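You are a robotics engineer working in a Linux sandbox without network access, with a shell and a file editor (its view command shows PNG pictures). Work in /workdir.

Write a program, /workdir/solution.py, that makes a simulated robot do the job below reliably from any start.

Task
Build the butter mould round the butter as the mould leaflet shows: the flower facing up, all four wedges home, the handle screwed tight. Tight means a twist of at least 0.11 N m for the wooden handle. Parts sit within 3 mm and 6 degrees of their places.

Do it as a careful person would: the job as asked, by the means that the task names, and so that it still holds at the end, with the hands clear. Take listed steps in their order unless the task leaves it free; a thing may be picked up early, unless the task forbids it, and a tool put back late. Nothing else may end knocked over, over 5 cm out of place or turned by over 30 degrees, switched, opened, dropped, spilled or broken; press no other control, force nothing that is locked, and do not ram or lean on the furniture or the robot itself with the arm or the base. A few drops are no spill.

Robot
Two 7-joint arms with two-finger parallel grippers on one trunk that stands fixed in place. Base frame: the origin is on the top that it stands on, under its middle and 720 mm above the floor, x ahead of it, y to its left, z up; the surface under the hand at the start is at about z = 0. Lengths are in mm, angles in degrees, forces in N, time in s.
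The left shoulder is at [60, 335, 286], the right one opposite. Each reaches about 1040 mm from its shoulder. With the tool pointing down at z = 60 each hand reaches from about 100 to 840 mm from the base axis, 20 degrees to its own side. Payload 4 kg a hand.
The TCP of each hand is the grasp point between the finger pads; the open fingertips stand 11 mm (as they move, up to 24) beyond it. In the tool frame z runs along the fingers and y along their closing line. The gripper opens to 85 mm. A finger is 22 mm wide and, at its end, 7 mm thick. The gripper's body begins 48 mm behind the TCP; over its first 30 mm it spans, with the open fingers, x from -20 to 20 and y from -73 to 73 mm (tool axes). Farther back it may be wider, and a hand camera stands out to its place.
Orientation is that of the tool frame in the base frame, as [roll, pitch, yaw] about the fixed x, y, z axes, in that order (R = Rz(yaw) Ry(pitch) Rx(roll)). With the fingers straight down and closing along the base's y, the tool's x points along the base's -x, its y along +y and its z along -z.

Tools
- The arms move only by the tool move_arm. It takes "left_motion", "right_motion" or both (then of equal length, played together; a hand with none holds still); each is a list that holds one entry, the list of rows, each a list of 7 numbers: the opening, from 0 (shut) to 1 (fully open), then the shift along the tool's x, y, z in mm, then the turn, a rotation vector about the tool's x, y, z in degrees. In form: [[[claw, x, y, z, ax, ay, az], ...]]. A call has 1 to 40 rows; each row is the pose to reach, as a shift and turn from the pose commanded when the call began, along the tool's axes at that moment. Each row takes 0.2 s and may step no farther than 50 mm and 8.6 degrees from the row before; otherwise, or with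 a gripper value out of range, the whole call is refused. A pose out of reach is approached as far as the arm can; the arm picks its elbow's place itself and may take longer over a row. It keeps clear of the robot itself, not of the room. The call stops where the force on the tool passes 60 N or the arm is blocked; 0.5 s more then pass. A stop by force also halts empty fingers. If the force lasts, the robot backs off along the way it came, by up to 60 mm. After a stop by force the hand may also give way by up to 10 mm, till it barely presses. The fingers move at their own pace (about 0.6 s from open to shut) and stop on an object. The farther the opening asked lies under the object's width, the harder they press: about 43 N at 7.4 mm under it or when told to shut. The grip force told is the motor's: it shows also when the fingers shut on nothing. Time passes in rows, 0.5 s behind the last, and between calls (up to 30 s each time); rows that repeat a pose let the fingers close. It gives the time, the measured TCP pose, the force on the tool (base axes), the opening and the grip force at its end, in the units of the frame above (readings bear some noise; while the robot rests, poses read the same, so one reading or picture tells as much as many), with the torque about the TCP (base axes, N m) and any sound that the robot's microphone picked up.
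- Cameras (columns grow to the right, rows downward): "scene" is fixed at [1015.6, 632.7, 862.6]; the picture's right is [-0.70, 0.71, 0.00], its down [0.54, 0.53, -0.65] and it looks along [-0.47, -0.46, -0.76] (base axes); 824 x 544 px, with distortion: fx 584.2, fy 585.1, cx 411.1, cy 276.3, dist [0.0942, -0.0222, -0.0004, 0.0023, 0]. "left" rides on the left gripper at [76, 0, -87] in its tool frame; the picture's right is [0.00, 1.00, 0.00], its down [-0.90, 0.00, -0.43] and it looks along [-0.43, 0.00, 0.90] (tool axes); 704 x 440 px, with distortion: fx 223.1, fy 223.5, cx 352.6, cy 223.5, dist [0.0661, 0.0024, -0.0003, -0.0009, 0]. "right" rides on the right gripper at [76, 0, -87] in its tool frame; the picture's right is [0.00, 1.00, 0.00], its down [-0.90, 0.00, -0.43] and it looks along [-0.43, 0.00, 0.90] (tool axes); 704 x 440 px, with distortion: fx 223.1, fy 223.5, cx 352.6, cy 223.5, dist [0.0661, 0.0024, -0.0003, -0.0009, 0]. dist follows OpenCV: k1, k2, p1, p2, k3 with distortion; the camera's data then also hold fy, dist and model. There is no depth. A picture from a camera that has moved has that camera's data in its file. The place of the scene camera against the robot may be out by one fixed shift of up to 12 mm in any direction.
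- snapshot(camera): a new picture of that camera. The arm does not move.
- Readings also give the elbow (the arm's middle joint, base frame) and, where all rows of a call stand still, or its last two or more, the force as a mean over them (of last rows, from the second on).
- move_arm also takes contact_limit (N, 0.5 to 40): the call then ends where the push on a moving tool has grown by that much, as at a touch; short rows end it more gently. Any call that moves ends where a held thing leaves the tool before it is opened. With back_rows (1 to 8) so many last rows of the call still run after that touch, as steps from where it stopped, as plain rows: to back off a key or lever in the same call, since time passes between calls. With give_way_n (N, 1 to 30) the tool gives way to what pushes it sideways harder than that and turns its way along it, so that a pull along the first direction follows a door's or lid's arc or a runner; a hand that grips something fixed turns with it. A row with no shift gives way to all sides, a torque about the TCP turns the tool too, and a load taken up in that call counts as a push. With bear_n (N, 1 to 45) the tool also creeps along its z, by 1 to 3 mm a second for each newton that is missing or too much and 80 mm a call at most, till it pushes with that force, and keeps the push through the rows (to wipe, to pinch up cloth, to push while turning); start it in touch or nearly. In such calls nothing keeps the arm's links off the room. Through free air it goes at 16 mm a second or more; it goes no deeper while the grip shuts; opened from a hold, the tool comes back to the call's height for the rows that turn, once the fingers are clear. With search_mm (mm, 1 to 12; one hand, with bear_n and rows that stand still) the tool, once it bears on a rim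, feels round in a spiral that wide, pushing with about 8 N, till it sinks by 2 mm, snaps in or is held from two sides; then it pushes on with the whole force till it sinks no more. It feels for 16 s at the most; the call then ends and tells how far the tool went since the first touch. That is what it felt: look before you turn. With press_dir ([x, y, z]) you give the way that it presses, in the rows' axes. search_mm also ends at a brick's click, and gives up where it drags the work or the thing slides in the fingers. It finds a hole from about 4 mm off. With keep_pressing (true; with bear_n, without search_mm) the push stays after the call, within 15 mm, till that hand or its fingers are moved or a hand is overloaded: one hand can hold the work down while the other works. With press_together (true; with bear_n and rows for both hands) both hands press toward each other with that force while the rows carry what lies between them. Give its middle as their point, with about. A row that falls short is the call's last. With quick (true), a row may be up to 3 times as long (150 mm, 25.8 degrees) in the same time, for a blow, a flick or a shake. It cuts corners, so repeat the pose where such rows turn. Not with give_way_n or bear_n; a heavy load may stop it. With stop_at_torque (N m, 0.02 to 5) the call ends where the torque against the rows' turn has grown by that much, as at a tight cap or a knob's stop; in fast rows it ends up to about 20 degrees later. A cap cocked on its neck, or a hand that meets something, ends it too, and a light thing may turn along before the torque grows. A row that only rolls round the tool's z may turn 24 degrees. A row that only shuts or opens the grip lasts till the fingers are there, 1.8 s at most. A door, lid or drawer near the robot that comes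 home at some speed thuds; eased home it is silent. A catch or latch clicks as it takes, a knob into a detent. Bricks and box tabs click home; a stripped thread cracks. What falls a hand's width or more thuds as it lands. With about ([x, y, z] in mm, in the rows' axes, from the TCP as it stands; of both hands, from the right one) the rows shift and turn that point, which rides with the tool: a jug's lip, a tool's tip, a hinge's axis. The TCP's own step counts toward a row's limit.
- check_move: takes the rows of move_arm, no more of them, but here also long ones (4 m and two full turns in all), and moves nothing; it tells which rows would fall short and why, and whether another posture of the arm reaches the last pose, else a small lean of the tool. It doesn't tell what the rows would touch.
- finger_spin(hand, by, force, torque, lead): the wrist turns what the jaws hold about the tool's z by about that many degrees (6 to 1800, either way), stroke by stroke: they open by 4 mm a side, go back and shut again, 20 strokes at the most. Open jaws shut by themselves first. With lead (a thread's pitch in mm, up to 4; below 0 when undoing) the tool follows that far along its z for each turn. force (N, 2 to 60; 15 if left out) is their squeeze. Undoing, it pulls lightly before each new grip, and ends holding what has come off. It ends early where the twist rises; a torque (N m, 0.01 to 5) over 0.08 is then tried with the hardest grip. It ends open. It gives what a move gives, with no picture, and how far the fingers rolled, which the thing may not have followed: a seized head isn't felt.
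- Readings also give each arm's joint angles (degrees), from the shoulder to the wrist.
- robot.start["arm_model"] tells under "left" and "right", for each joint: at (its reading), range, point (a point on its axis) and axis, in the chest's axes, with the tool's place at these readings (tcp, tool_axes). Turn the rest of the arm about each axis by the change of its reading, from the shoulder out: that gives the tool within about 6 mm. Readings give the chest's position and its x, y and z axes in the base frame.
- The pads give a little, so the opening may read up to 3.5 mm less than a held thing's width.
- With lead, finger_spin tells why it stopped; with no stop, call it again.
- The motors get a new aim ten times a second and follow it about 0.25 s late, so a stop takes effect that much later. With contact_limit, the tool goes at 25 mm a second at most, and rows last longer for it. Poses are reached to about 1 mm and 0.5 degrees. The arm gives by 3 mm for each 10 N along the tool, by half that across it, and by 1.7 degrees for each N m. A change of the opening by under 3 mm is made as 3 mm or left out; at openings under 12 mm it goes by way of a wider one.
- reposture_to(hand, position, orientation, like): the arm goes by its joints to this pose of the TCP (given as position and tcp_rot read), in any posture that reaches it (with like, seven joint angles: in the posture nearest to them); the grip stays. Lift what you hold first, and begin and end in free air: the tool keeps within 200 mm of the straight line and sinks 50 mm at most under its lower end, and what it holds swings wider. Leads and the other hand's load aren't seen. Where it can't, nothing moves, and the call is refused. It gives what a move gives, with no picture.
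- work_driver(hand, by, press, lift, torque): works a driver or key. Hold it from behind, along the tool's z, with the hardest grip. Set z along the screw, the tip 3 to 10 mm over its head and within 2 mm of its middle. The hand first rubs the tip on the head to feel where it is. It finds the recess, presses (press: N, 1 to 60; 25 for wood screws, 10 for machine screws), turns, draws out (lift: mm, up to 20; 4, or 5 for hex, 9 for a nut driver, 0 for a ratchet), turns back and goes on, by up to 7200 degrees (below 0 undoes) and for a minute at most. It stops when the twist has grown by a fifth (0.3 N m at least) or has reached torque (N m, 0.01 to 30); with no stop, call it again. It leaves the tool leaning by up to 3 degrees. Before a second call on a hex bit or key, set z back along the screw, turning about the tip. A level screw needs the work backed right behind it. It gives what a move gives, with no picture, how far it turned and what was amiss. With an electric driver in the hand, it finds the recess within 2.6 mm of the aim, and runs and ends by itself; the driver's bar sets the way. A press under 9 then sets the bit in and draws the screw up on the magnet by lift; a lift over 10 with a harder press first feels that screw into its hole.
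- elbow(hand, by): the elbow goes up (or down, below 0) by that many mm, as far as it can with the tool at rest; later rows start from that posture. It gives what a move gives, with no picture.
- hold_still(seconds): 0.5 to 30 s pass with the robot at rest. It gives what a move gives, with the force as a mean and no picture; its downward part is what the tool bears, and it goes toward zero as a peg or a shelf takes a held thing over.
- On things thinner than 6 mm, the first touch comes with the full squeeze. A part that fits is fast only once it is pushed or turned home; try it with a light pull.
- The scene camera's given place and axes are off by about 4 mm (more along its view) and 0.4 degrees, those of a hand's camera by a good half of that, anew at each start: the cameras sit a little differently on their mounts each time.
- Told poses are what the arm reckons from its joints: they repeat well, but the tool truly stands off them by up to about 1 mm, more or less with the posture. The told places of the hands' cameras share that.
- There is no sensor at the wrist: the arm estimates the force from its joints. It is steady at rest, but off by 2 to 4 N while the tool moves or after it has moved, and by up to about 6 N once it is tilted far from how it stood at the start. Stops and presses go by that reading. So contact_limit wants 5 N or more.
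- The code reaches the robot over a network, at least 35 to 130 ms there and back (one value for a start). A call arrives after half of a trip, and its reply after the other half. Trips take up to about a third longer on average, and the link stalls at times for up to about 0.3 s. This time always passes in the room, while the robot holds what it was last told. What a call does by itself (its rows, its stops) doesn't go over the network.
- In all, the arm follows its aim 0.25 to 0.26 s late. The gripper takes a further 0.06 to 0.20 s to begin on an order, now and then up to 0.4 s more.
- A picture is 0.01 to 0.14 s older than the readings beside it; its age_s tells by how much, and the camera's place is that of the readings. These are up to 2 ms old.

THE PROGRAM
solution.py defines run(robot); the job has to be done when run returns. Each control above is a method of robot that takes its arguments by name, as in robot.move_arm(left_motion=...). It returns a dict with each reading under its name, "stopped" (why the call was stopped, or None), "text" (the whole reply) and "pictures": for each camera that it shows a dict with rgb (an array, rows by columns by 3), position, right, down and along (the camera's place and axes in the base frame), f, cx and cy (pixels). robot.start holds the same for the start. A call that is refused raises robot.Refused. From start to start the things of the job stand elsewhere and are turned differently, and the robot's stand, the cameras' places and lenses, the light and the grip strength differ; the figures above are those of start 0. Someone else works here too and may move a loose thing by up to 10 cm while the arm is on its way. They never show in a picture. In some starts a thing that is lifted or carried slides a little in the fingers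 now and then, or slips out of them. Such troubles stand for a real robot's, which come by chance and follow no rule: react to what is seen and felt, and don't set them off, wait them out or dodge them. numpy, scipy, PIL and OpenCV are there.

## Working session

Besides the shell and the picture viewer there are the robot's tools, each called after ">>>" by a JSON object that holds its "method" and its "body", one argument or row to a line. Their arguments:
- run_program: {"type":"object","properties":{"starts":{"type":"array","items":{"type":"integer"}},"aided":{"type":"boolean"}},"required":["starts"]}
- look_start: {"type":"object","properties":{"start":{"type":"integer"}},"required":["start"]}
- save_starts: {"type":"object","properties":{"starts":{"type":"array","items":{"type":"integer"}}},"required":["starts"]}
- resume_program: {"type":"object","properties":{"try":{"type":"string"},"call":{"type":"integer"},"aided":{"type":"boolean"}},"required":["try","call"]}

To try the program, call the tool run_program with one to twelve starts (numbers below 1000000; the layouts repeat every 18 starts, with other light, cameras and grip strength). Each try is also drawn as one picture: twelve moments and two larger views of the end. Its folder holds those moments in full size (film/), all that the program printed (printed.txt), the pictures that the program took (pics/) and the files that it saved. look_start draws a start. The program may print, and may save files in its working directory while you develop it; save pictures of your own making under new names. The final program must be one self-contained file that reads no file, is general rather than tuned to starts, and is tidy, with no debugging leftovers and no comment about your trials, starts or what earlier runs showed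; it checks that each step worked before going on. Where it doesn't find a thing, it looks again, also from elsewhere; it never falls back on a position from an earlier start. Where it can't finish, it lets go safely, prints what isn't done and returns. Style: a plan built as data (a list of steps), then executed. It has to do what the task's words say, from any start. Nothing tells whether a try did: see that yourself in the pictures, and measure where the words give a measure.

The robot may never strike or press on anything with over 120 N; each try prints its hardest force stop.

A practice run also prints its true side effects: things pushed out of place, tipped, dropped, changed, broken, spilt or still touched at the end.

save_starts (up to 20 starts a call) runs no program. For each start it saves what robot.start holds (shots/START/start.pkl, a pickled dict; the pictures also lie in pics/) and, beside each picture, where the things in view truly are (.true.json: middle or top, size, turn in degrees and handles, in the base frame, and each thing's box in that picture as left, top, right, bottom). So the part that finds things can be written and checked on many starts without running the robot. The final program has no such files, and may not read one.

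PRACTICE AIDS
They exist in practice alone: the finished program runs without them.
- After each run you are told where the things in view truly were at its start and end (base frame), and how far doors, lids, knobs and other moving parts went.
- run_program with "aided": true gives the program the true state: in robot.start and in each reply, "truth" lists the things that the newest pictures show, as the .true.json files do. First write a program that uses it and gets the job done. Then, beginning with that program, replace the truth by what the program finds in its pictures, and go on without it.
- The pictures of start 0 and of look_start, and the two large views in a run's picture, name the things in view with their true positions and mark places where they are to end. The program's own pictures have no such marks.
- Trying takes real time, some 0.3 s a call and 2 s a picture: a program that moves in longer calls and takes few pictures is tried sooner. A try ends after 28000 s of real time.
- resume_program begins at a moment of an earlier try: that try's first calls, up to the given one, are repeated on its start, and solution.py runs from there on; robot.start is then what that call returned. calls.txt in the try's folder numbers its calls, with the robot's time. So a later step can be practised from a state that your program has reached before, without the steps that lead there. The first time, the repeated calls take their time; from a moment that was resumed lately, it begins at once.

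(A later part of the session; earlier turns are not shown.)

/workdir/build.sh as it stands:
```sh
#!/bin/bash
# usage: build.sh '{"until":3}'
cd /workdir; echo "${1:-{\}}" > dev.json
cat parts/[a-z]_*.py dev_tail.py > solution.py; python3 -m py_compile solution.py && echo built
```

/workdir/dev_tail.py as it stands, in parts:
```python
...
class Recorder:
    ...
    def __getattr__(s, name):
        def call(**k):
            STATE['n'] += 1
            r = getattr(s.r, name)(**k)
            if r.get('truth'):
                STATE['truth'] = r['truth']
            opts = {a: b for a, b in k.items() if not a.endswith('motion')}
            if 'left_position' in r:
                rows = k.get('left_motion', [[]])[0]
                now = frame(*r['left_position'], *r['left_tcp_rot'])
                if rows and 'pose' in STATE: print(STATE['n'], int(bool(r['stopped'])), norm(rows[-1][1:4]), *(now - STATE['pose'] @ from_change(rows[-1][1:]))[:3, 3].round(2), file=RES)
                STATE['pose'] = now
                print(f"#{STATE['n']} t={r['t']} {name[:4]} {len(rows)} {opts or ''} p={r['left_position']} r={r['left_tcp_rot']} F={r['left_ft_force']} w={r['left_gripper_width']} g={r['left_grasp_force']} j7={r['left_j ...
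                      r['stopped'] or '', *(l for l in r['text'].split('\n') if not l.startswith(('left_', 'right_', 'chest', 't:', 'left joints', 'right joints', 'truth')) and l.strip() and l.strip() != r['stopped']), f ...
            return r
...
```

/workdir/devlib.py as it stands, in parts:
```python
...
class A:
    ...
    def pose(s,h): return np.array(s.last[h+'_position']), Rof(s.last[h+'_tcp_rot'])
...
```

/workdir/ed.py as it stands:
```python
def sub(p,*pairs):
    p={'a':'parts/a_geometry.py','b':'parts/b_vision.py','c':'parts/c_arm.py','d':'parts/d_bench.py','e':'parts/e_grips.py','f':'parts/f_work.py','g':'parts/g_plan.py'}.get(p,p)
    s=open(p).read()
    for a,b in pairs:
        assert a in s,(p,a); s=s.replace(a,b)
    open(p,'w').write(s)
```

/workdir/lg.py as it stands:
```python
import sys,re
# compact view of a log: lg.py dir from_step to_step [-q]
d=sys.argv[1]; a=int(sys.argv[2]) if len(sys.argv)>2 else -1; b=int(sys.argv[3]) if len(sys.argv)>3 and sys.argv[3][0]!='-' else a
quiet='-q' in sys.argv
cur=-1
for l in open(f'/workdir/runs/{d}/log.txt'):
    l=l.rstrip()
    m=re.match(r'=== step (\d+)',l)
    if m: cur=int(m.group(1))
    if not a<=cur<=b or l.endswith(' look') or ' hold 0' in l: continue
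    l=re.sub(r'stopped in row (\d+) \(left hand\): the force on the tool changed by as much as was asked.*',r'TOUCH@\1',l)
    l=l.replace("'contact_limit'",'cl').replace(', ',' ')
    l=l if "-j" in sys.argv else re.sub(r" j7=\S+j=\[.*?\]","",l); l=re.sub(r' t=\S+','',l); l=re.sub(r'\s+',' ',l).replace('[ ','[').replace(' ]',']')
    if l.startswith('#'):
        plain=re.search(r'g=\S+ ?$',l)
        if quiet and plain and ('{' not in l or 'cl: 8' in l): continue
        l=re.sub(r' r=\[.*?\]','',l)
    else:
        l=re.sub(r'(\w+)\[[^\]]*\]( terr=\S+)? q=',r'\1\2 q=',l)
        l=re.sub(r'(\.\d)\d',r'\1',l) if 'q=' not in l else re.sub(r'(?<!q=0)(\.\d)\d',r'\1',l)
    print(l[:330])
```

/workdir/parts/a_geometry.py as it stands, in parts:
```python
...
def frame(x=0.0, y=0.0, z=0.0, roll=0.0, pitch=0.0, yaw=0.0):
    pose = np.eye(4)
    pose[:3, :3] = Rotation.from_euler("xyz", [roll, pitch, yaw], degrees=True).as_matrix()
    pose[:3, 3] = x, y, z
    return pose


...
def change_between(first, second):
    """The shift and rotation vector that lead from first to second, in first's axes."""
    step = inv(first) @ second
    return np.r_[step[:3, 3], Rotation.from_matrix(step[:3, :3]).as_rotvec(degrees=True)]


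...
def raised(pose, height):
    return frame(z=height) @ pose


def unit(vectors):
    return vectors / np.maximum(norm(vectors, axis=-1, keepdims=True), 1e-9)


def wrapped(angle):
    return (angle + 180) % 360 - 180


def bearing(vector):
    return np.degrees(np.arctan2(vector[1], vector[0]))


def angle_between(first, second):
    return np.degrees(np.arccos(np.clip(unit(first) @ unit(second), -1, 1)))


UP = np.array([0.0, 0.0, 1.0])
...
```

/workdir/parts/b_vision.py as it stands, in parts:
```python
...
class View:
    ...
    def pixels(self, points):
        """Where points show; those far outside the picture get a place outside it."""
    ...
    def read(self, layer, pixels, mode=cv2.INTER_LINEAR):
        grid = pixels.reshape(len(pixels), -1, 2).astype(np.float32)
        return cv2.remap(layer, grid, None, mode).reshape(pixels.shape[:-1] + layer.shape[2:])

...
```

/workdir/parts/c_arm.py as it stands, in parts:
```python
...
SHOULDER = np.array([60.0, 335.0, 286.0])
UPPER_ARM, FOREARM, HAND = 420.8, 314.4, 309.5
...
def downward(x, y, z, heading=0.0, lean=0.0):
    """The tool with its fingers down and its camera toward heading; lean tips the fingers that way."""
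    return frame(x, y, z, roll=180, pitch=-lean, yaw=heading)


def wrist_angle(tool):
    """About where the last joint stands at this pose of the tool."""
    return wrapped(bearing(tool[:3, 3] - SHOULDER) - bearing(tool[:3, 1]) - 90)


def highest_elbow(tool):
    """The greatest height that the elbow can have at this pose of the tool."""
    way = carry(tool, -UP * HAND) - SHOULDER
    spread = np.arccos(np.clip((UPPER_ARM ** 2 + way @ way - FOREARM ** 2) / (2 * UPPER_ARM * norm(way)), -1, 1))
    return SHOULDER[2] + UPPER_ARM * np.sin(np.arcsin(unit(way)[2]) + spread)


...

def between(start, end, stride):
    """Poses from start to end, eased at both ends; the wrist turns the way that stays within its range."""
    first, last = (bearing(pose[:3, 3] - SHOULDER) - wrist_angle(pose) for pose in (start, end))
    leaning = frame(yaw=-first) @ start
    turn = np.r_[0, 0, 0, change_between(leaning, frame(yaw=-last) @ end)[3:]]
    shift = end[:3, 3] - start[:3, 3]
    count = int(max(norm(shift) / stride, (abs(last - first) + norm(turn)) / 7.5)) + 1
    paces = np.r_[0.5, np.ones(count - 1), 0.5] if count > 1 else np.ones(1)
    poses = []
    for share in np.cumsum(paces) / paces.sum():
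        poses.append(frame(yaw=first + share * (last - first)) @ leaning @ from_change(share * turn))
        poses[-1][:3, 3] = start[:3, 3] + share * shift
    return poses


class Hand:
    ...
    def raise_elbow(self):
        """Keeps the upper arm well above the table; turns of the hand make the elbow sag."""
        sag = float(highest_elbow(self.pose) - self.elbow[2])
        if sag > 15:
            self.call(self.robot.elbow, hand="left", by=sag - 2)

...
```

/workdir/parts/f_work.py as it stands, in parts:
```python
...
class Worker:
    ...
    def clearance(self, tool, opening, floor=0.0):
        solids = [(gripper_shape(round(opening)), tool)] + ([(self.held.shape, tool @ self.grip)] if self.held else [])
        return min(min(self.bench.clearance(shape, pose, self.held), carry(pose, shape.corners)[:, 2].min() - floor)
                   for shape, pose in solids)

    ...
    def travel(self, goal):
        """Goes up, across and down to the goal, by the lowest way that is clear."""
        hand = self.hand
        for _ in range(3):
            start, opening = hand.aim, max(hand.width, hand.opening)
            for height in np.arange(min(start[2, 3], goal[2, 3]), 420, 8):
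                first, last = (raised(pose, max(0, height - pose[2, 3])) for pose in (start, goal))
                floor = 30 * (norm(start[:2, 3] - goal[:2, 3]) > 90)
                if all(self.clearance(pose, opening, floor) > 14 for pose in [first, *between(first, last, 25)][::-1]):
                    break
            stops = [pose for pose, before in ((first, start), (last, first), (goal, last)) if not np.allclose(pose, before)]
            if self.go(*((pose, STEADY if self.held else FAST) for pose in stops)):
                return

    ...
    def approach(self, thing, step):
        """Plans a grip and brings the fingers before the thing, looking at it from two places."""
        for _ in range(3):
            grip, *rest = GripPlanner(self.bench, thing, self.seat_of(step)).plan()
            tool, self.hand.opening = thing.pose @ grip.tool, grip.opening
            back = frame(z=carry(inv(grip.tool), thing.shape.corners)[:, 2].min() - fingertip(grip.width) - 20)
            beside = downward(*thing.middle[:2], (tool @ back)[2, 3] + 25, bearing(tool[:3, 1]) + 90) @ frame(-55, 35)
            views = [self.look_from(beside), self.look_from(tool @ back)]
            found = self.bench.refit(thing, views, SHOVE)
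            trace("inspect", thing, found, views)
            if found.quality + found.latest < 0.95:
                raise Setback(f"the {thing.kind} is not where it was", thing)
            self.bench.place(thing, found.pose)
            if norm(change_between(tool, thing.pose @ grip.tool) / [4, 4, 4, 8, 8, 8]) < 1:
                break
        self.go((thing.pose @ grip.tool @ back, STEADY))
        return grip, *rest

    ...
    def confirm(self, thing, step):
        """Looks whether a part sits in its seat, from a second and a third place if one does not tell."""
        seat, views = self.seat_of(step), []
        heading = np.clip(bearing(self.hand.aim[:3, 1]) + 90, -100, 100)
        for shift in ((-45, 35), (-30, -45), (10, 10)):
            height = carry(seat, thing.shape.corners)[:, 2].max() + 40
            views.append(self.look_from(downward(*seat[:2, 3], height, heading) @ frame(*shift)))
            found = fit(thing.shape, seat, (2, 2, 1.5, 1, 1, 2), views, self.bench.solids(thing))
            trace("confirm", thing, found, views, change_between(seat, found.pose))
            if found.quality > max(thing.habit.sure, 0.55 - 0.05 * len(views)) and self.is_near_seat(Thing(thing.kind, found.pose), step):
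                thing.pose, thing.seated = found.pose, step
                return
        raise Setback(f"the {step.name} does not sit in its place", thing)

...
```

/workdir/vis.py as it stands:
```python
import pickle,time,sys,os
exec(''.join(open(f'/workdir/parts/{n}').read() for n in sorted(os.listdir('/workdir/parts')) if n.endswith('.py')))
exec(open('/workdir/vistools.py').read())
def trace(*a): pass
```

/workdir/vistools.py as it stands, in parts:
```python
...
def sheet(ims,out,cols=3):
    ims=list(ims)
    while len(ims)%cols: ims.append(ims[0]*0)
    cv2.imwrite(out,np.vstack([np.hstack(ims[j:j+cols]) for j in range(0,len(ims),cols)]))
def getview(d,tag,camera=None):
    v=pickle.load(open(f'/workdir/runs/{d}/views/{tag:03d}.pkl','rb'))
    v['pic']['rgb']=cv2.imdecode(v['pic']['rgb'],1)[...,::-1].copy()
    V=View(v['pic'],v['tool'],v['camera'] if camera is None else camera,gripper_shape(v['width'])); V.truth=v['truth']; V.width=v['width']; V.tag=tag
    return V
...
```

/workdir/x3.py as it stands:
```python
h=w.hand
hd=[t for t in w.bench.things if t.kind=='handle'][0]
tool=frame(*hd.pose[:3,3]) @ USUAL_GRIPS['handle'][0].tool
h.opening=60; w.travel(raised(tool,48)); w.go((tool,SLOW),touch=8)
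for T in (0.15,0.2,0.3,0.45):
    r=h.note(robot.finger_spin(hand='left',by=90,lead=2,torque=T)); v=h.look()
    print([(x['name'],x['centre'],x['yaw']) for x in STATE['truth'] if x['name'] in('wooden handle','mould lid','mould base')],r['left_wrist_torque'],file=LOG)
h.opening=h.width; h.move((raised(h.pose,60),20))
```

```bash
cd /workdir; python3 lg.py 016_start1 11 11 -j | grep -v review | cut -c1-280 | head -32; grep -c elbo runs/016_start1/log.txt
```

```text
=== step 11 handle (resume at call 244) cpu 71
 grip: handle[447.5 610.6 14.0 -0. 85.1 -1.7] terr=0.8 1.4 [472.7 612.0 25. 175.0 5.9 87.7] 72 [474.1 553.5 25.5 -0. 86. -65.3] [486.7 531.4 36.1 175.9 5.9 24.2]
#245 move 13 p=[506.3 554.2 100.0] F=[0.6 0.5 1.2] w=72.0 g=0.1 j7=-47.2,-62,sag=7,j=[-14 40 21 93 -17 51]
#247 move 5 p=[468.3 617.4 74.8] F=[0.5 0.8 1.1] w=72.0 g=0.1 j7=-30.0,-54,sag=4,j=[-31 41 15 94 -23 48]
 inspect: handle terr=0.8 q=0.76 l=74 n=135 [447.5 610.0 14.3 26.1 84.4 25.] fit#104
#249 move 2 p=[468.5 617.1 74.8] F=[0.1 1.7 0.8] w=72.0 g=0.1 j7=-30.0,-54,sag=4,j=[-31 41 15 94 -24 48]
#250 move 12 {cl: 8} p=[472.5 612.0 25.4] F=[0.6 1.1 1.1] w=72.0 g=0.1 j7=-28.1,-55,sag=4,j=[-31 46 13 96 -26 42]
#251 move 1 p=[472.6 612.1 25.5] F=[0.5 1.0 1.0] w=52.4 g=29.2 j7=-28.1,-55,sag=4,j=[-31 46 13 96 -26 42]
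#252 move 4 p=[472.4 611.8 39.7] F=[-0.5 1.8 -1.1] w=52.4 g=29.8 j7=-28.8,-55,sag=4,j=[-31 45 13 96 -25 43]
#253 move 12 p=[487.9 531.5 78.8] F=[0.2 2.4 0.1] w=52.4 g=30.0 j7=7.0,0,sag=1,j=[-27 41 1 92 -5 53]
 held: handle terr=0.3 q=0.72 l=72 n=47 [474.2 553.2 68.3 -1.2 86.1 -66.5] 0.7 [-0.9 -0.1 0.0 0.2 0.5 -0.1] fit#105
#255 move 18 {cl: 6} p=[487.7 532.2 35.7] F=[0.3 0.5 0.4] w=52.0 g=30.2 j7=7.6,0,sag=2,j=[-27 46 1 94 -6 47] TOUCH@16
#256 move 1 p=[487.7 532.2 35.6] F=[0.5 0.4 0.2] w=66.4 g=0.1 j7=7.6,0,sag=2,j=[-27 46 1 94 -6 47]
#257 move 5 p=[490.1 536.1 75.6] F=[0.1 0.2 -0.1] w=66.4 g=0.1 j7=7.3,0,sag=1,j=[-27 42 1 91 -6 53]
 grip: handle[474.1 553.5 25.5 0. 86. -65.3] terr=11.2 1.4 [492.4 513.8 36.9 180. -46. 114.6] 55.5 [485. 530. 10. 0. 0. 114.6] [488.4 522.4 54.4 180. 40. -65.3]
#258 move 15 p=[539.9 494.2 97.4] F=[-0.2 0.9 -0.2] w=55.2 g=0.1 j7=-75.9,-96,sag=12,j=[-2 41 28 92 -24 53]
#260 move 9 p=[508.3 480.6 72.4] F=[1.2 -1.3 0.8] w=55.2 g=0.0 j7=-109.9,-97,sag=63,j=[32 64 50 87 -2 61]
#261 elbo 0 {'hand': 'left' 'by': 60.74936839133261} p=[507.9 480.6 72.3] F=[1.0 -0.7 1.1] w=55.2 g=0.0 j7=-135.1,-97,sag=5,j=[15 55 17 86 29 66]
 inspect: handle terr=11.2 q=0.69 l=62 n=153 [483.6 557.9 23.4 -30.7 84.5 -94.3] fit#106
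 grip: handle[483.6 557.9 23.4 -0. 85.3 -63.5] terr=1.5 1.4 [502.0 521.0 37.4 -180. 37.3 -63.5] 55.5 [485. 530. 10. 0. 0. 114.6] [489.4 520.3 52.2 180. -48. 114.6]
#263 move 29 p=[444.9 561.3 100.4] F=[-1.4 -0.5 1.4] w=55.2 g=0.1 j7=-62.4,79,sag=32,j=[-4 40 46 105 140 -53]
#264 move 4 p=[439.1 567.9 103.2] F=[0.5 -0.7 0.0] w=55.2 g=0.0 j7=-52.5,95,sag=29,j=[-3 39 45 104 146 -52]
#265 elbo 0 {'hand': 'left' 'by': 26.572971947139536} p=[438.8 568.0 102.7] F=[0.0 -0.2 -0.1] w=55.2 g=0.0 j7=-67.8,95,sag=7,j=[-17 34 23 104 162 -46]
#267 move 8 p=[516.1 493.6 77.5] F=[-0.1 0.7 0.5] w=55.2 g=0.1 j7=-93.9,82,sag=92,j=[32 65 61 88 161 -61]
#268 elbo 0 {'hand': 'left' 'by': 90.10758580556501} p=[515.9 493.6 77.2] F=[1.3 -0.6 0.4] w=55.2 g=0.0 j7=-105.1,82,sag=53,j=[26 59 48 88 175 -59] left hand out of reach approached as far as the arm can: row 1
 inspect: handle terr=1.5 q=0.59 l=62 n=130 [483.6 558.7 25.3 -4.1 86.0 -68.0] fit#107
#270 move 2 p=[515.6 494.2 78.3] F=[1.0 -1.2 -0.1] w=55.2 g=0.0 j7=-103.8,83,sag=57,j=[27 60 49 88 174 -59]
#271 move 13 {cl: 8} p=[502.2 521.7 39.2] F=[1.6 -0.6 0.4] w=55.2 g=0.0 j7=-88.4,87,sag=109,j=[30 70 62 91 156 -55]
#272 move 1 p=[502.2 521.4 39.4] F=[1.3 -0.5 0.4] w=35.6 g=29.6 j7=-88.6,87,sag=110,j=[31 70 63 91 155 -55]
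#273 move 4 p=[501.9 521.1 53.0] F=[1.7 -0.7 -1.5] w=35.6 g=29.6 j7=-88.1,87,sag=111,j=[31 69 64 91 156 -56]
#274 move 34 p=[491.8 523.1 93.4] F=[0.5 0.9 0.5] w=35.6 g=30.1 j7=-176.0,-52,sag=284,j=[40 80 99 117 100 -66] stopped in row 30 (left hand): the arm was blocked (upper arm on something outside); the commanded pose is now the measured one the left upper arm leant on something up 
#275 move 1 p=[492.5 522.4 94.7] F=[0.1 0.4 -0.1] w=35.6 g=29.9 j7=-176.0,-52,sag=282,j=[40 80 99 117 100 -66] the left upper arm leant on something up to 46 N hardest press of base trunk or arm so far: 72 N stops so far: 1
5
```

```bash
cd /workdir; python3 - <<'EOF'
from ed import sub
s=open('parts/c_arm.py').read()
i=s.index("def wrist_angle"); j=s.index("def between")
s=s[:i]+'''def heading_of(tool):
    return wrapped(bearing(tool[:3, 1]) + 90)


def plumb(tool):
    return downward(*tool[:3, 3], heading_of(tool))


def wrist_angle(tool):
    """Where the last joint stands while the hand hangs plumb at this place and heading."""
    return wrapped(bearing(tool[:3, 3] - SHOULDER) - heading_of(tool))


def raised_elbow(tool):
    """The elbow and the wrist, from the shoulder, with the elbow as high as it can be."""
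    wrist = tool[:3, 3] - HAND * tool[:3, 2] - SHOULDER
    way = unit(wrist)
    along = min((UPPER_ARM ** 2 - FOREARM ** 2 + wrist @ wrist) / (2 * norm(wrist)), UPPER_ARM)
    return along * way + np.sqrt(UPPER_ARM ** 2 - along ** 2) * unit(UP - way * way[2]), wrist


def strain(tool):
    """How awkward a pose of the tool is for the arm; inf if a joint or the camera would be in trouble."""
    lean, turn = angle_between(tool[:3, 2], -UP), abs(wrist_angle(tool))
    if lean > 57 or tool[2, 0] < -0.66 or turn > 155:
        return np.inf
    elbow, wrist = raised_elbow(tool)
    hinge, bend = np.cross(wrist - elbow, tool[:3, 2]), angle_between(wrist - elbow, tool[:3, 2])
    if (min(norm(wrist), norm(wrist - 70 * tool[:3, 2])) < 256 or norm(wrist) > 725 or bend > 108
            or angle_between(hinge, np.cross(UP, wrist)) > 75 or angle_between(hinge, -tool[:3, 1]) > 158):
        return np.inf
    return (lean / 30) ** 2 + turn / 100 + (15 / bend) ** 2


'''+s[j:]
open('parts/c_arm.py','w').write(s)
sub('c',('sag = float(highest_elbow(self.pose) - self.elbow[2])','sag = float(SHOULDER[2] + raised_elbow(self.pose)[0][2] - self.elbow[2])'))
sub('dev_tail.py',("highest_elbow(now) -","286 + raised_elbow(now)[0][2] -"))
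sub('f',('''        """Goes up, across and down to the goal, by the lowest way that is clear."""
        hand = self.hand
        for _ in range(3):
            start, opening = hand.aim, max(hand.width, hand.opening)
            for height in np.arange(min(start[2, 3], goal[2, 3]), 420, 8):
                first, last = (raised(pose, max(0, height - pose[2, 3])) for pose in (start, goal))
                floor = 30 * (norm(start[:2, 3] - goal[:2, 3]) > 90)
                if all(self.clearance(pose, opening, floor) > 14 for pose in [first, *between(first, last, 25)][::-1]):
                    break
            stops = [pose for pose, before in ((first, start), (last, first), (goal, last)) if not np.allclose(pose, before)]
''','''        """Goes up, across and down to the goal by the lowest way that is clear; the hand turns while it hangs plumb."""
        hand = self.hand
        for _ in range(3):
            start, opening = hand.aim, max(hand.width, hand.opening)
            floor = 30 * (norm(start[:2, 3] - goal[:2, 3]) > 90)
            for height in np.arange(min(start[2, 3], goal[2, 3]), 420, 8):
                across = [raised(pose, max(0, height - pose[2, 3])) for pose in (start, goal)]
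                if abs(wrist_angle(start) - wrist_angle(goal)) > 15:
                    across[1:1] = map(plumb, list(across))
                poses = [across[0], *(pose for ends in itertools.pairwise(across) for pose in between(*ends, 25))]
                if all(self.clearance(pose, opening, floor) > 14 for pose in poses[::-1]):
                    break
            stops = [pose for before, pose in itertools.pairwise([start, *across]) if norm(change_between(before, pose)) > 3]
            stops[len(stops) - np.allclose(across[-1], goal):] = [goal]
'''),
 ("bearing(tool[:3, 1]) + 90)","heading_of(tool))"),
 ("np.clip(bearing(self.hand.aim[:3, 1]) + 90, -100, 100)","np.clip(heading_of(self.hand.aim), -100, 100)"))
EOF
python3 --version; grep -n "stops" parts/f_work.py; python3 - <<'EOF'
exec(open('/workdir/vis.py').read())
for p,r in (([507.9,480.6,72.3],[180,-46,114.6]),([516,493.6,77.5],[180,37.3,-63.5]),([538.4,377.1,90.6],[-163,-44.6,88.1]),([300,480,25],[180,0,30])):
    tool=frame(*p,*r); e,w=raised_elbow(tool); h=np.cross(w-e,tool[:3,2])
    print(angle_between(h,np.cross(UP,w)),angle_between(w-e,tool[:3,2]),angle_between(h,-tool[:3,1]),strain(tool))
EOF
```

```text
Python 3.13.15
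62:            stops = [pose for before, pose in itertools.pairwise([start, *across]) if norm(change_between(before, pose)) > 3]
63:            stops[len(stops) - np.allclose(across[-1], goal):] = [goal]
64:            if self.go(*((pose, STEADY if self.held else FAST) for pose in stops)):
40.50013656917646 72.43180525753348 144.8667395192536 3.359918718659348
35.71926665148511 67.05121253871077 41.15701551002667 2.422704096759047
35.37173540648044 82.94792531189603 127.73056203027153 3.44788787897044
0.0 10.694374995411948 1.1389724369793943 1.978694749163709
```

```bash
cd /workdir; python3 - <<'EOF'
from ed import sub
sub('f',('''            stops = [pose for before, pose in itertools.pairwise([start, *across]) if norm(change_between(before, pose)) > 3]
            stops[len(stops) - np.allclose(across[-1], goal):] = [goal]
''','''            stops = [pose for pose, after in itertools.pairwise([*across, goal])
                     if min(norm(change_between(pose, other)) for other in (start, after)) > 3] + [goal]
'''))
EOF
ls runs/016_start1/state*; ./build.sh '{"extra":"/workdir/x3.py","patience":3,"resume":"/workdir/runs/016_start1/state244.pkl"}'; sed -n 243,246p runs/016_start1/calls.txt | cut -c1-100
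```

```text
runs/016_start1/state101.pkl
runs/016_start1/state126.pkl
runs/016_start1/state151.pkl
runs/016_start1/state171.pkl
runs/016_start1/state189.pkl
runs/016_start1/state207.pkl
runs/016_start1/state225.pkl
runs/016_start1/state244.pkl
runs/016_start1/state275.pkl
runs/016_start1/state278.pkl
runs/016_start1/state281.pkl
runs/016_start1/state284.pkl
runs/016_start1/state45.pkl
runs/016_start1/state63.pkl
runs/016_start1/state82.pkl
built
243 425.2 s snapshot
244 426.2 s move_arm
245 436.4 s move_arm
246 436.4 s snapshot
```

>>> {"method": "resume_program", "body": {
  "try": "016_start1",
  "call": 244,
  "aided": true
}}

```text
start 1: the program ran to its end; ended at 683 s after 68 calls; force stops 0; side effects: none; picture: runs/017_start1/film.png
truly, at the start (base frame, mm): mould end middle [484.0, -59.0, 46.0], turned -175.0 degrees; mould side middle [604.0, -50.0, 43.0], turned 95.0 degrees; mould end middle [424.0, -64.0, 46.0], turned -175.0 degrees; mould side middle [544.0, -54.0, 43.0], turned 95.0 degrees; locking wedge middle [615.0, 396.0, 47.0], turned 90.0 degrees; locking wedge middle [615.0, 442.0, 47.0], turned 90.0 degrees; locking wedge middle [615.0, 488.0, 47.0], turned 90.0 degrees; locking wedge middle [615.0, 534.0, 47.0], turned 90.0 degrees; flower plate middle [650.0, 277.0, 8.0], turned 70.0 degrees; cold butter block middle [518.0, 465.0, 29.0], turned 180.0 degrees; mould lid middle [518.0, 550.0, 32.0], turned 180.0 degrees; wooden handle middle [473.0, 610.0, 17.0], turned -104.0 degrees; mould leaflet middle [245.0, 237.0, 133.0], turned 92.0 degrees; butter board middle [510.0, 465.0, 21.0], turned 90.0 degrees; mould wall board middle [519.0, -56.0, 5.0], turned 95.0 degrees; mould base middle [500.0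, 200.0, 15.0], turned 90.0 degrees
truly, at the end (base frame, mm): mould end middle [501.0, 260.0, 60.0], turned -90.0 degrees; mould side middle [463.0, 201.0, 63.0], turned 89.0 degrees; mould end middle [499.0, 140.0, 60.0], turned -91.0 degrees; mould side middle [538.0, 199.0, 63.0], turned 89.0 degrees; locking wedge middle [552.0, 260.0, 80.0], turned 89.0 degrees; locking wedge middle [550.0, 140.0, 80.0], turned 89.0 degrees; locking wedge middle [450.0, 260.0, 80.0], turned 89.0 degrees; locking wedge middle [449.0, 140.0, 80.0], turned 89.0 degrees; flower plate middle [500.0, 200.0, 38.0], turned -90.0 degrees; cold butter block middle [501.0, 199.0, 65.0], turned 90.0 degrees; mould lid middle [500.0, 200.0, 105.0], turned 87.0 degrees; wooden handle middle [500.0, 200.0, 140.0], turned -52.0 degrees; mould base middle [500.0, 200.0, 15.0], turned 90.0 degrees; mould leaflet middle [245.0, 237.0, 133.0], turned 92.0 degrees; mould wall board middle [519.0, -56.0, 5.0], turned 95.0 degrees; butter board middle [510.0, 465.0, 21.0], turned 90.0 degrees
The mould is built.
cpu 10 calls 312
```

```bash
cd /workdir; python3 lg.py 017_start1 11 11 -j | grep -v "review\|base\|^#[0-9]* move [0-9]* p=.*\]$" | cut -c1-520 | sed 's/j7=[^ ]* [0-9 -]*\]//' | head -50; grep "sag=" runs/017_start1/log.txt | sed 's/.*sag=\([0-9-]*\),j=\[\(.*\)\].*/\1 \2/' | awk '{printf "%s/%s/%s ", $1,$6,$7}'
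```

```text
=== step 11 handle (resume at call 245) cpu 1
 grip: handle[447.5 610.6 14.0 -0. 85.1 -1.7] terr=0.8 1.4 [487.1 612.5 32.1 165.8 32.1 -10.4] 55.5 [485. 530. 10. 0. 0. 114.6] [488.2 515.4 50.9 180. -52. 102.6]
 inspect: handle terr=0.8 q=0.69 l=67 n=136 [447.4 610.9 15.3 39.1 84.5 37.0] fit#1
#251 move 12 {cl: 8} p=[487.0 612.7 33.3] F=[0.8 0.8 0.9] w=56.0 g=0.1 
 held: handle terr=0.4 q=0.76 l=76 n=51 [485.1 529.4 51.6 -0.0 0.2 114.8] 0.7 [-1.0 -0.1 1.1 -0.0 2.0 -0.8] fit#2
#256 move 18 {cl: 6} p=[488.8 516.0 50.8] F=[0.8 -1.3 1.8] w=35.2 g=30.9  TOUCH@16
 grip: handle[485. 530. 10. 0. 0. 0.] terr=1.4 1.4 [485. 530. 55.0 180. 0. 0.] 59.5 [499.8 199.3 112.0 -0. 0.0 -0.0] [499.8 199.3 157.1 180. 0.0 -0.0]
 inspect: handle terr=1.4 q=0.73 l=77 n=91 [485.3 531.4 9.6 0.0 -0. -4.6] fit#3
#264 move 12 {cl: 8} p=[485.4 531.3 54.6] F=[-0.5 1.0 1.1] w=60.0 g=0.1 
 held: handle terr=0.8 q=0.77 l=77 n=70 [499.3 199.2 155.3 -0.0 0.2 -0.0] 0.7 [-0.1 -0.0 -0.1 0.0 -0.4 0.2] fit#4
#269 move 7 {cl: 8} p=[499.5 199.5 175.8] F=[1.4 0.0 0.7] w=35.2 g=29.3 
 held: handle terr=0.9 q=0.83 l=83 n=70 [499.3 199.5 130.8 -0.0 0.2 -0.0] 0.8 [0.1 -0.0 -0.1 0.0 -0.0 0.0] fit#7
#271 move 17 {cl: 6} p=[499.6 199.6 164.7] F=[0.8 0.1 1.4] w=35.2 g=30.0  TOUCH@12
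 down: [-0. -0.0 7.9 -0.0 0.2 0.0]
#272 fing 0 {'hand': 'left' 'by': 1080 'lead': 2 'torque': 0.15} p=[499.3 199.8 161.3] F=[0.5 -0.2 0.1] w=51.6 g=0.1  fingers rolled: 950.0 strokes: 6
 spun: [0.0 0.0 0.0]
right_gripper_width: 85.2
right_grasp_force: 0.2
right_joint angles: [-59.6 28.8 -71.9 90.8 27.6 80.7 165.3]
right_elbow: [151.0 -504.8 658.0]
chest position: [0.2 0.1 285.7]
chest axes: [[1.0 0.0 0.0] [0.0 1.0 0.0] [0.0 0.0 1.0]]
fingers rolled: 950.0
strokes: 6 ['stopped' 'text' 't' 'left_position' 'left_tcp_rot' 'left_ft_force' 'left_mean force' 'left_wrist_torque' 'left_gripper_width' 'left_grasp_force' 'left_joint angles' 'left_elbow' 'right_position' 'right_tcp_rot' 'right_ft_force' 'right_mean force' 'right_wrist_torque' 'right_gripper_width' 'right_grasp_force' 'right_
#273 fing 0 {'hand': 'left' 'by': 1080 'lead': 2 'torque': 0.15} p=[499.9 200.0 161.3] F=[0.7 -0.5 1.1] w=51.6 g=0.1  the twist at the wrist rose to the torque asked for fingers rolled: 119.0 strokes: 3 stopped: the twist at the wrist rose to the torque asked for
 spun: e: 0.0
right_joint angles: [-59.6 28.8 -71.9 90.8 27.6 80.7 165.3]
right_elbow: [151.0 -504.8 658.0]
chest position: [0.2 0.1 285.7]
chest axes: [[1.0 0.0 0.0] [0.0 1.0 0.0] [0.0 0.0 1.0]]
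fingers rolled: 119.0
strokes: 3
stopped: the twist at the wrist rose to the torque asked for ['stopped' 'text' 't' 'left_position' 'left_tcp_rot' 'left_ft_force' 'left_mean force' 'left_wrist_torque' 'left_gripper_width' 'left_grasp_force' 'left_joint angles' 'left_elbow' 'right_position' 'right_tcp_rot' 'right_ft_force' 'right_mean force' 'right_wrist_torque'
 confirm: handle terr=5.8 q=0.70 l=70 n=48 [500.8 200.4 113.0 0.6 -1.4 -0.2] [1.4 0.8 1.1 0.6 -1.4 -0.1] fit#10
6/-17/62 1/-1/42 4/4/109 5/4/111 3/4/99 3/4/99 3/4/100 100/-2/46 102/-4/43 102/-4/43 99/-4/49 1/-1/44 1/-1/47 1/-1/47 1/-1/40 1/-1/40 1/-1/42 -1/0/61 -0/0/57 -0/0/55 69/44/67 18/24/57 18/24/57 16/21/64 9/15/60 -0/-5/59 1/-9/57 -0/3/56 -0/4/63 11/18/57 11/18/57 8/15/53 11/19/56 -0/-6/60 1/-9/57 1/3/56 0/5/63 10/18/57 0/2/72 1/6/62 1/7/54 2/8/55 3/9/55 5/12/55 9/18/56 9/15/65 
```

```bash
cd /workdir; tail -12 runs/017_start1/log.txt | cut -c1-330 | sed 's/j7=[^ ]* [0-9 -]*\]//'
```

```text
#305 look
[('mould lid', [500.0, 200.0, 105.0], 87.0), ('wooden handle', [500.0, 200.0, 140.0], -52.0), ('mould base', [500.0, 200.0, 15.0], 90.0)] [-0.07, 0.09, 0.08]
#306 t=654.8 fing 0 {'hand': 'left' 'by': 90 'lead': 2 'torque': 0.2} p=[499.7 199.7 159.3] r=[180.0 0.3 -15.2] F=[0.5 0.1 1.5] w=51.6 g=0.0  the twist at the wrist rose to the torque asked for fingers rolled: 2.0 strokes: 2 stopped: the twist at the wrist rose to the torque asked for
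#307 look
[('mould lid', [500.0, 200.0, 105.0], 88.0), ('wooden handle', [500.0, 200.0, 140.0], -51.0), ('mould base', [500.0, 200.0, 15.0], 90.0)] [-0.01, 0.29, 0.07]
#308 t=667.2 fing 0 {'hand': 'left' 'by': 90 'lead': 2 'torque': 0.3} p=[499.5 199.9 159.0] r=[-179.8 0.4 -29.8] F=[-0.1 -0.1 -0.4] w=51.6 g=0.1  the twist at the wrist rose to the torque asked for fingers rolled: 9.0 strokes: 2 stopped: the twist at the wrist rose to the torque asked for
#309 look
[('mould lid', [500.0, 200.0, 105.0], 88.0), ('wooden handle', [500.0, 200.0, 140.0], -51.0), ('mould base', [500.0, 200.0, 15.0], 90.0)] [-0.09, 0.1, 0.05]
#310 t=681.0 fing 0 {'hand': 'left' 'by': 90 'lead': 2 'torque': 0.45} p=[499.6 199.7 158.5] r=[-179.7 0.2 -66.7] F=[-0.1 0.1 0.7] w=51.6 g=0.1  the twist at the wrist rose to the torque asked for fingers rolled: 28.0 strokes: 2 stopped: the twist at the wrist rose to the torque asked for
#311 look
[('mould lid', [500.0, 200.0, 105.0], 87.0), ('wooden handle', [500.0, 200.0, 140.0], -52.0), ('mould base', [500.0, 200.0, 15.0], 90.0)] [0.02, 0.13, 0.0]
#312 t=682.9 move 6  p=[499.8 199.9 218.5] r=[-179.7 0.2 -66.7] F=[-0.5 0.9 -0.5] w=51.6 g=0.1  
```

View /workdir/runs/017_start1/film.png

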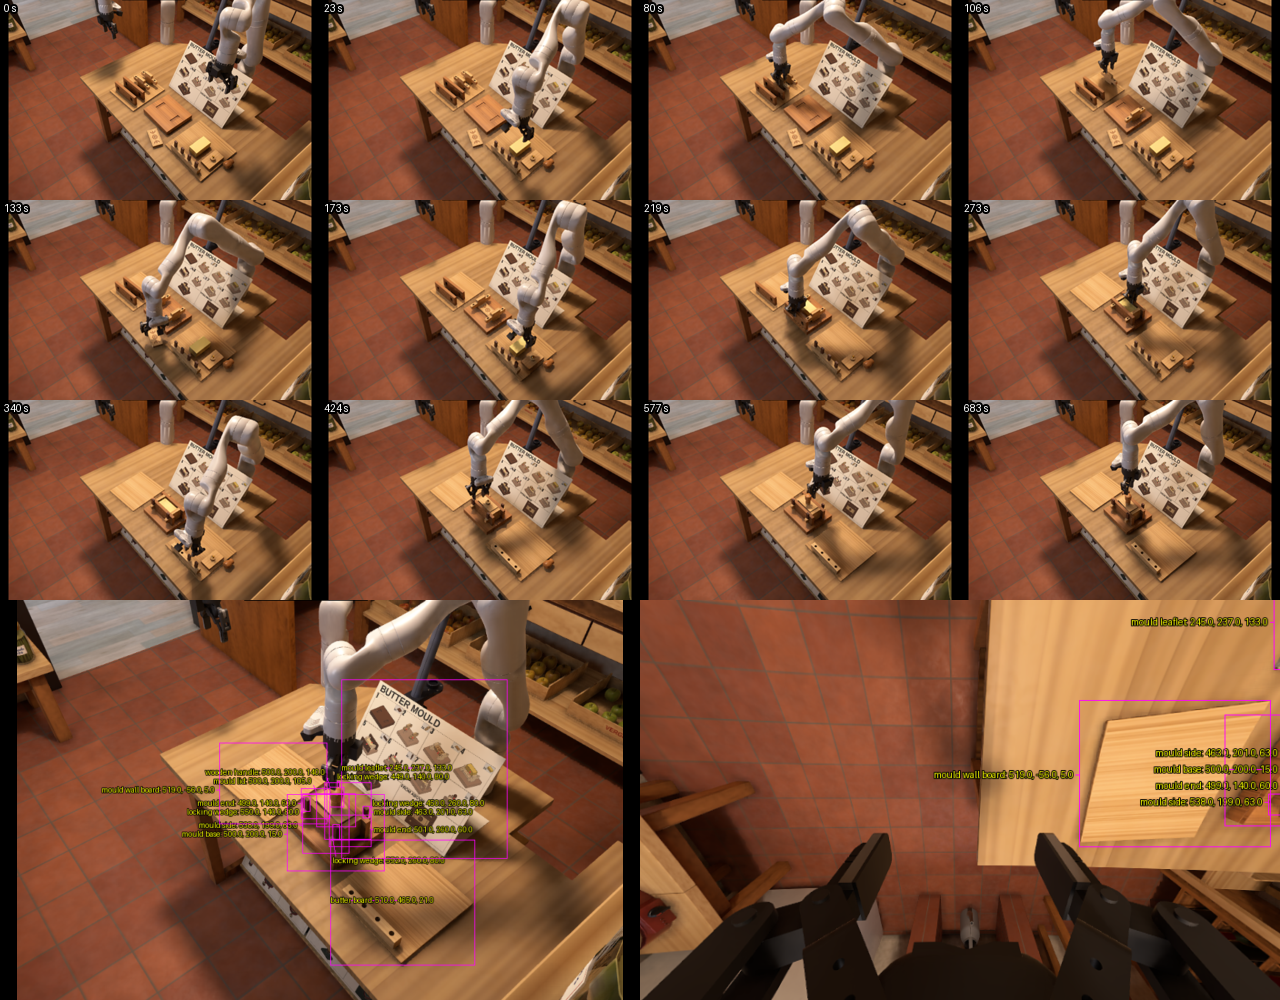

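```bash
cd /workdir; grep "look" runs/017_start1/log.txt | tail -14 | tr '\n' ' '; python3 - <<'EOF'
exec(open('vis.py').read())
import glob
tags=sorted(int(f[-7:-4]) for f in glob.glob('runs/017_start1/views/*.pkl')); tags=[t for t in tags if t>274]
ims=[]
for t in tags[:6]:
    v=getview('017_start1',t); c=v.pixels(np.array([[500,200,118.]]))[0].astype(int)
    im=v.picture['rgb'][...,::-1]; x0,y0=max(0,c[0]-55),max(0,c[1]-45)
    ims.append(cv2.resize(im[y0:y0+80,x0:x0+110],(440,320),interpolation=cv2.INTER_CUBIC))
    print(t,[x for x in v.truth if 'handle' in x['name']])
sheet(ims,'v/h.png',3)
EOF
```

```text
#280 look #282 look #284 look #286 look #289 look #291 look #294 look #296 look #298 look #300 look #305 look #307 look #309 look #311 look 277 [{'name': 'wooden handle', 'centre': [500.0, 200.0, 140.0], 'size': [36.0, 36.0, 52.0], 'yaw': -50.0, 'tilt': 0, 'foot_top_z': [114.0, 166.0]}]
280 [{'name': 'wooden handle', 'centre': [500.0, 200.0, 140.0], 'size': [36.0, 36.0, 52.0], 'yaw': -50.0, 'tilt': 0, 'foot_top_z': [114.0, 166.0]}]
282 [{'name': 'wooden handle', 'centre': [500.0, 200.0, 140.0], 'size': [36.0, 36.0, 52.0], 'yaw': -50.0, 'tilt': 0, 'foot_top_z': [114.0, 166.0]}]
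284 [{'name': 'wooden handle', 'centre': [500.0, 200.0, 140.0], 'size': [36.0, 36.0, 52.0], 'yaw': -50.0, 'tilt': 0, 'foot_top_z': [114.0, 166.0]}]
286 [{'name': 'wooden handle', 'centre': [500.0, 200.0, 140.0], 'size': [36.0, 36.0, 52.0], 'yaw': -50.0, 'tilt': 0, 'foot_top_z': [114.0, 166.0]}]
289 [{'name': 'wooden handle', 'centre': [500.0, 200.0, 140.0], 'size': [36.0, 36.0, 52.0], 'yaw': -50.0, 'tilt': 0, 'foot_top_z': [114.0, 166.0]}]
```

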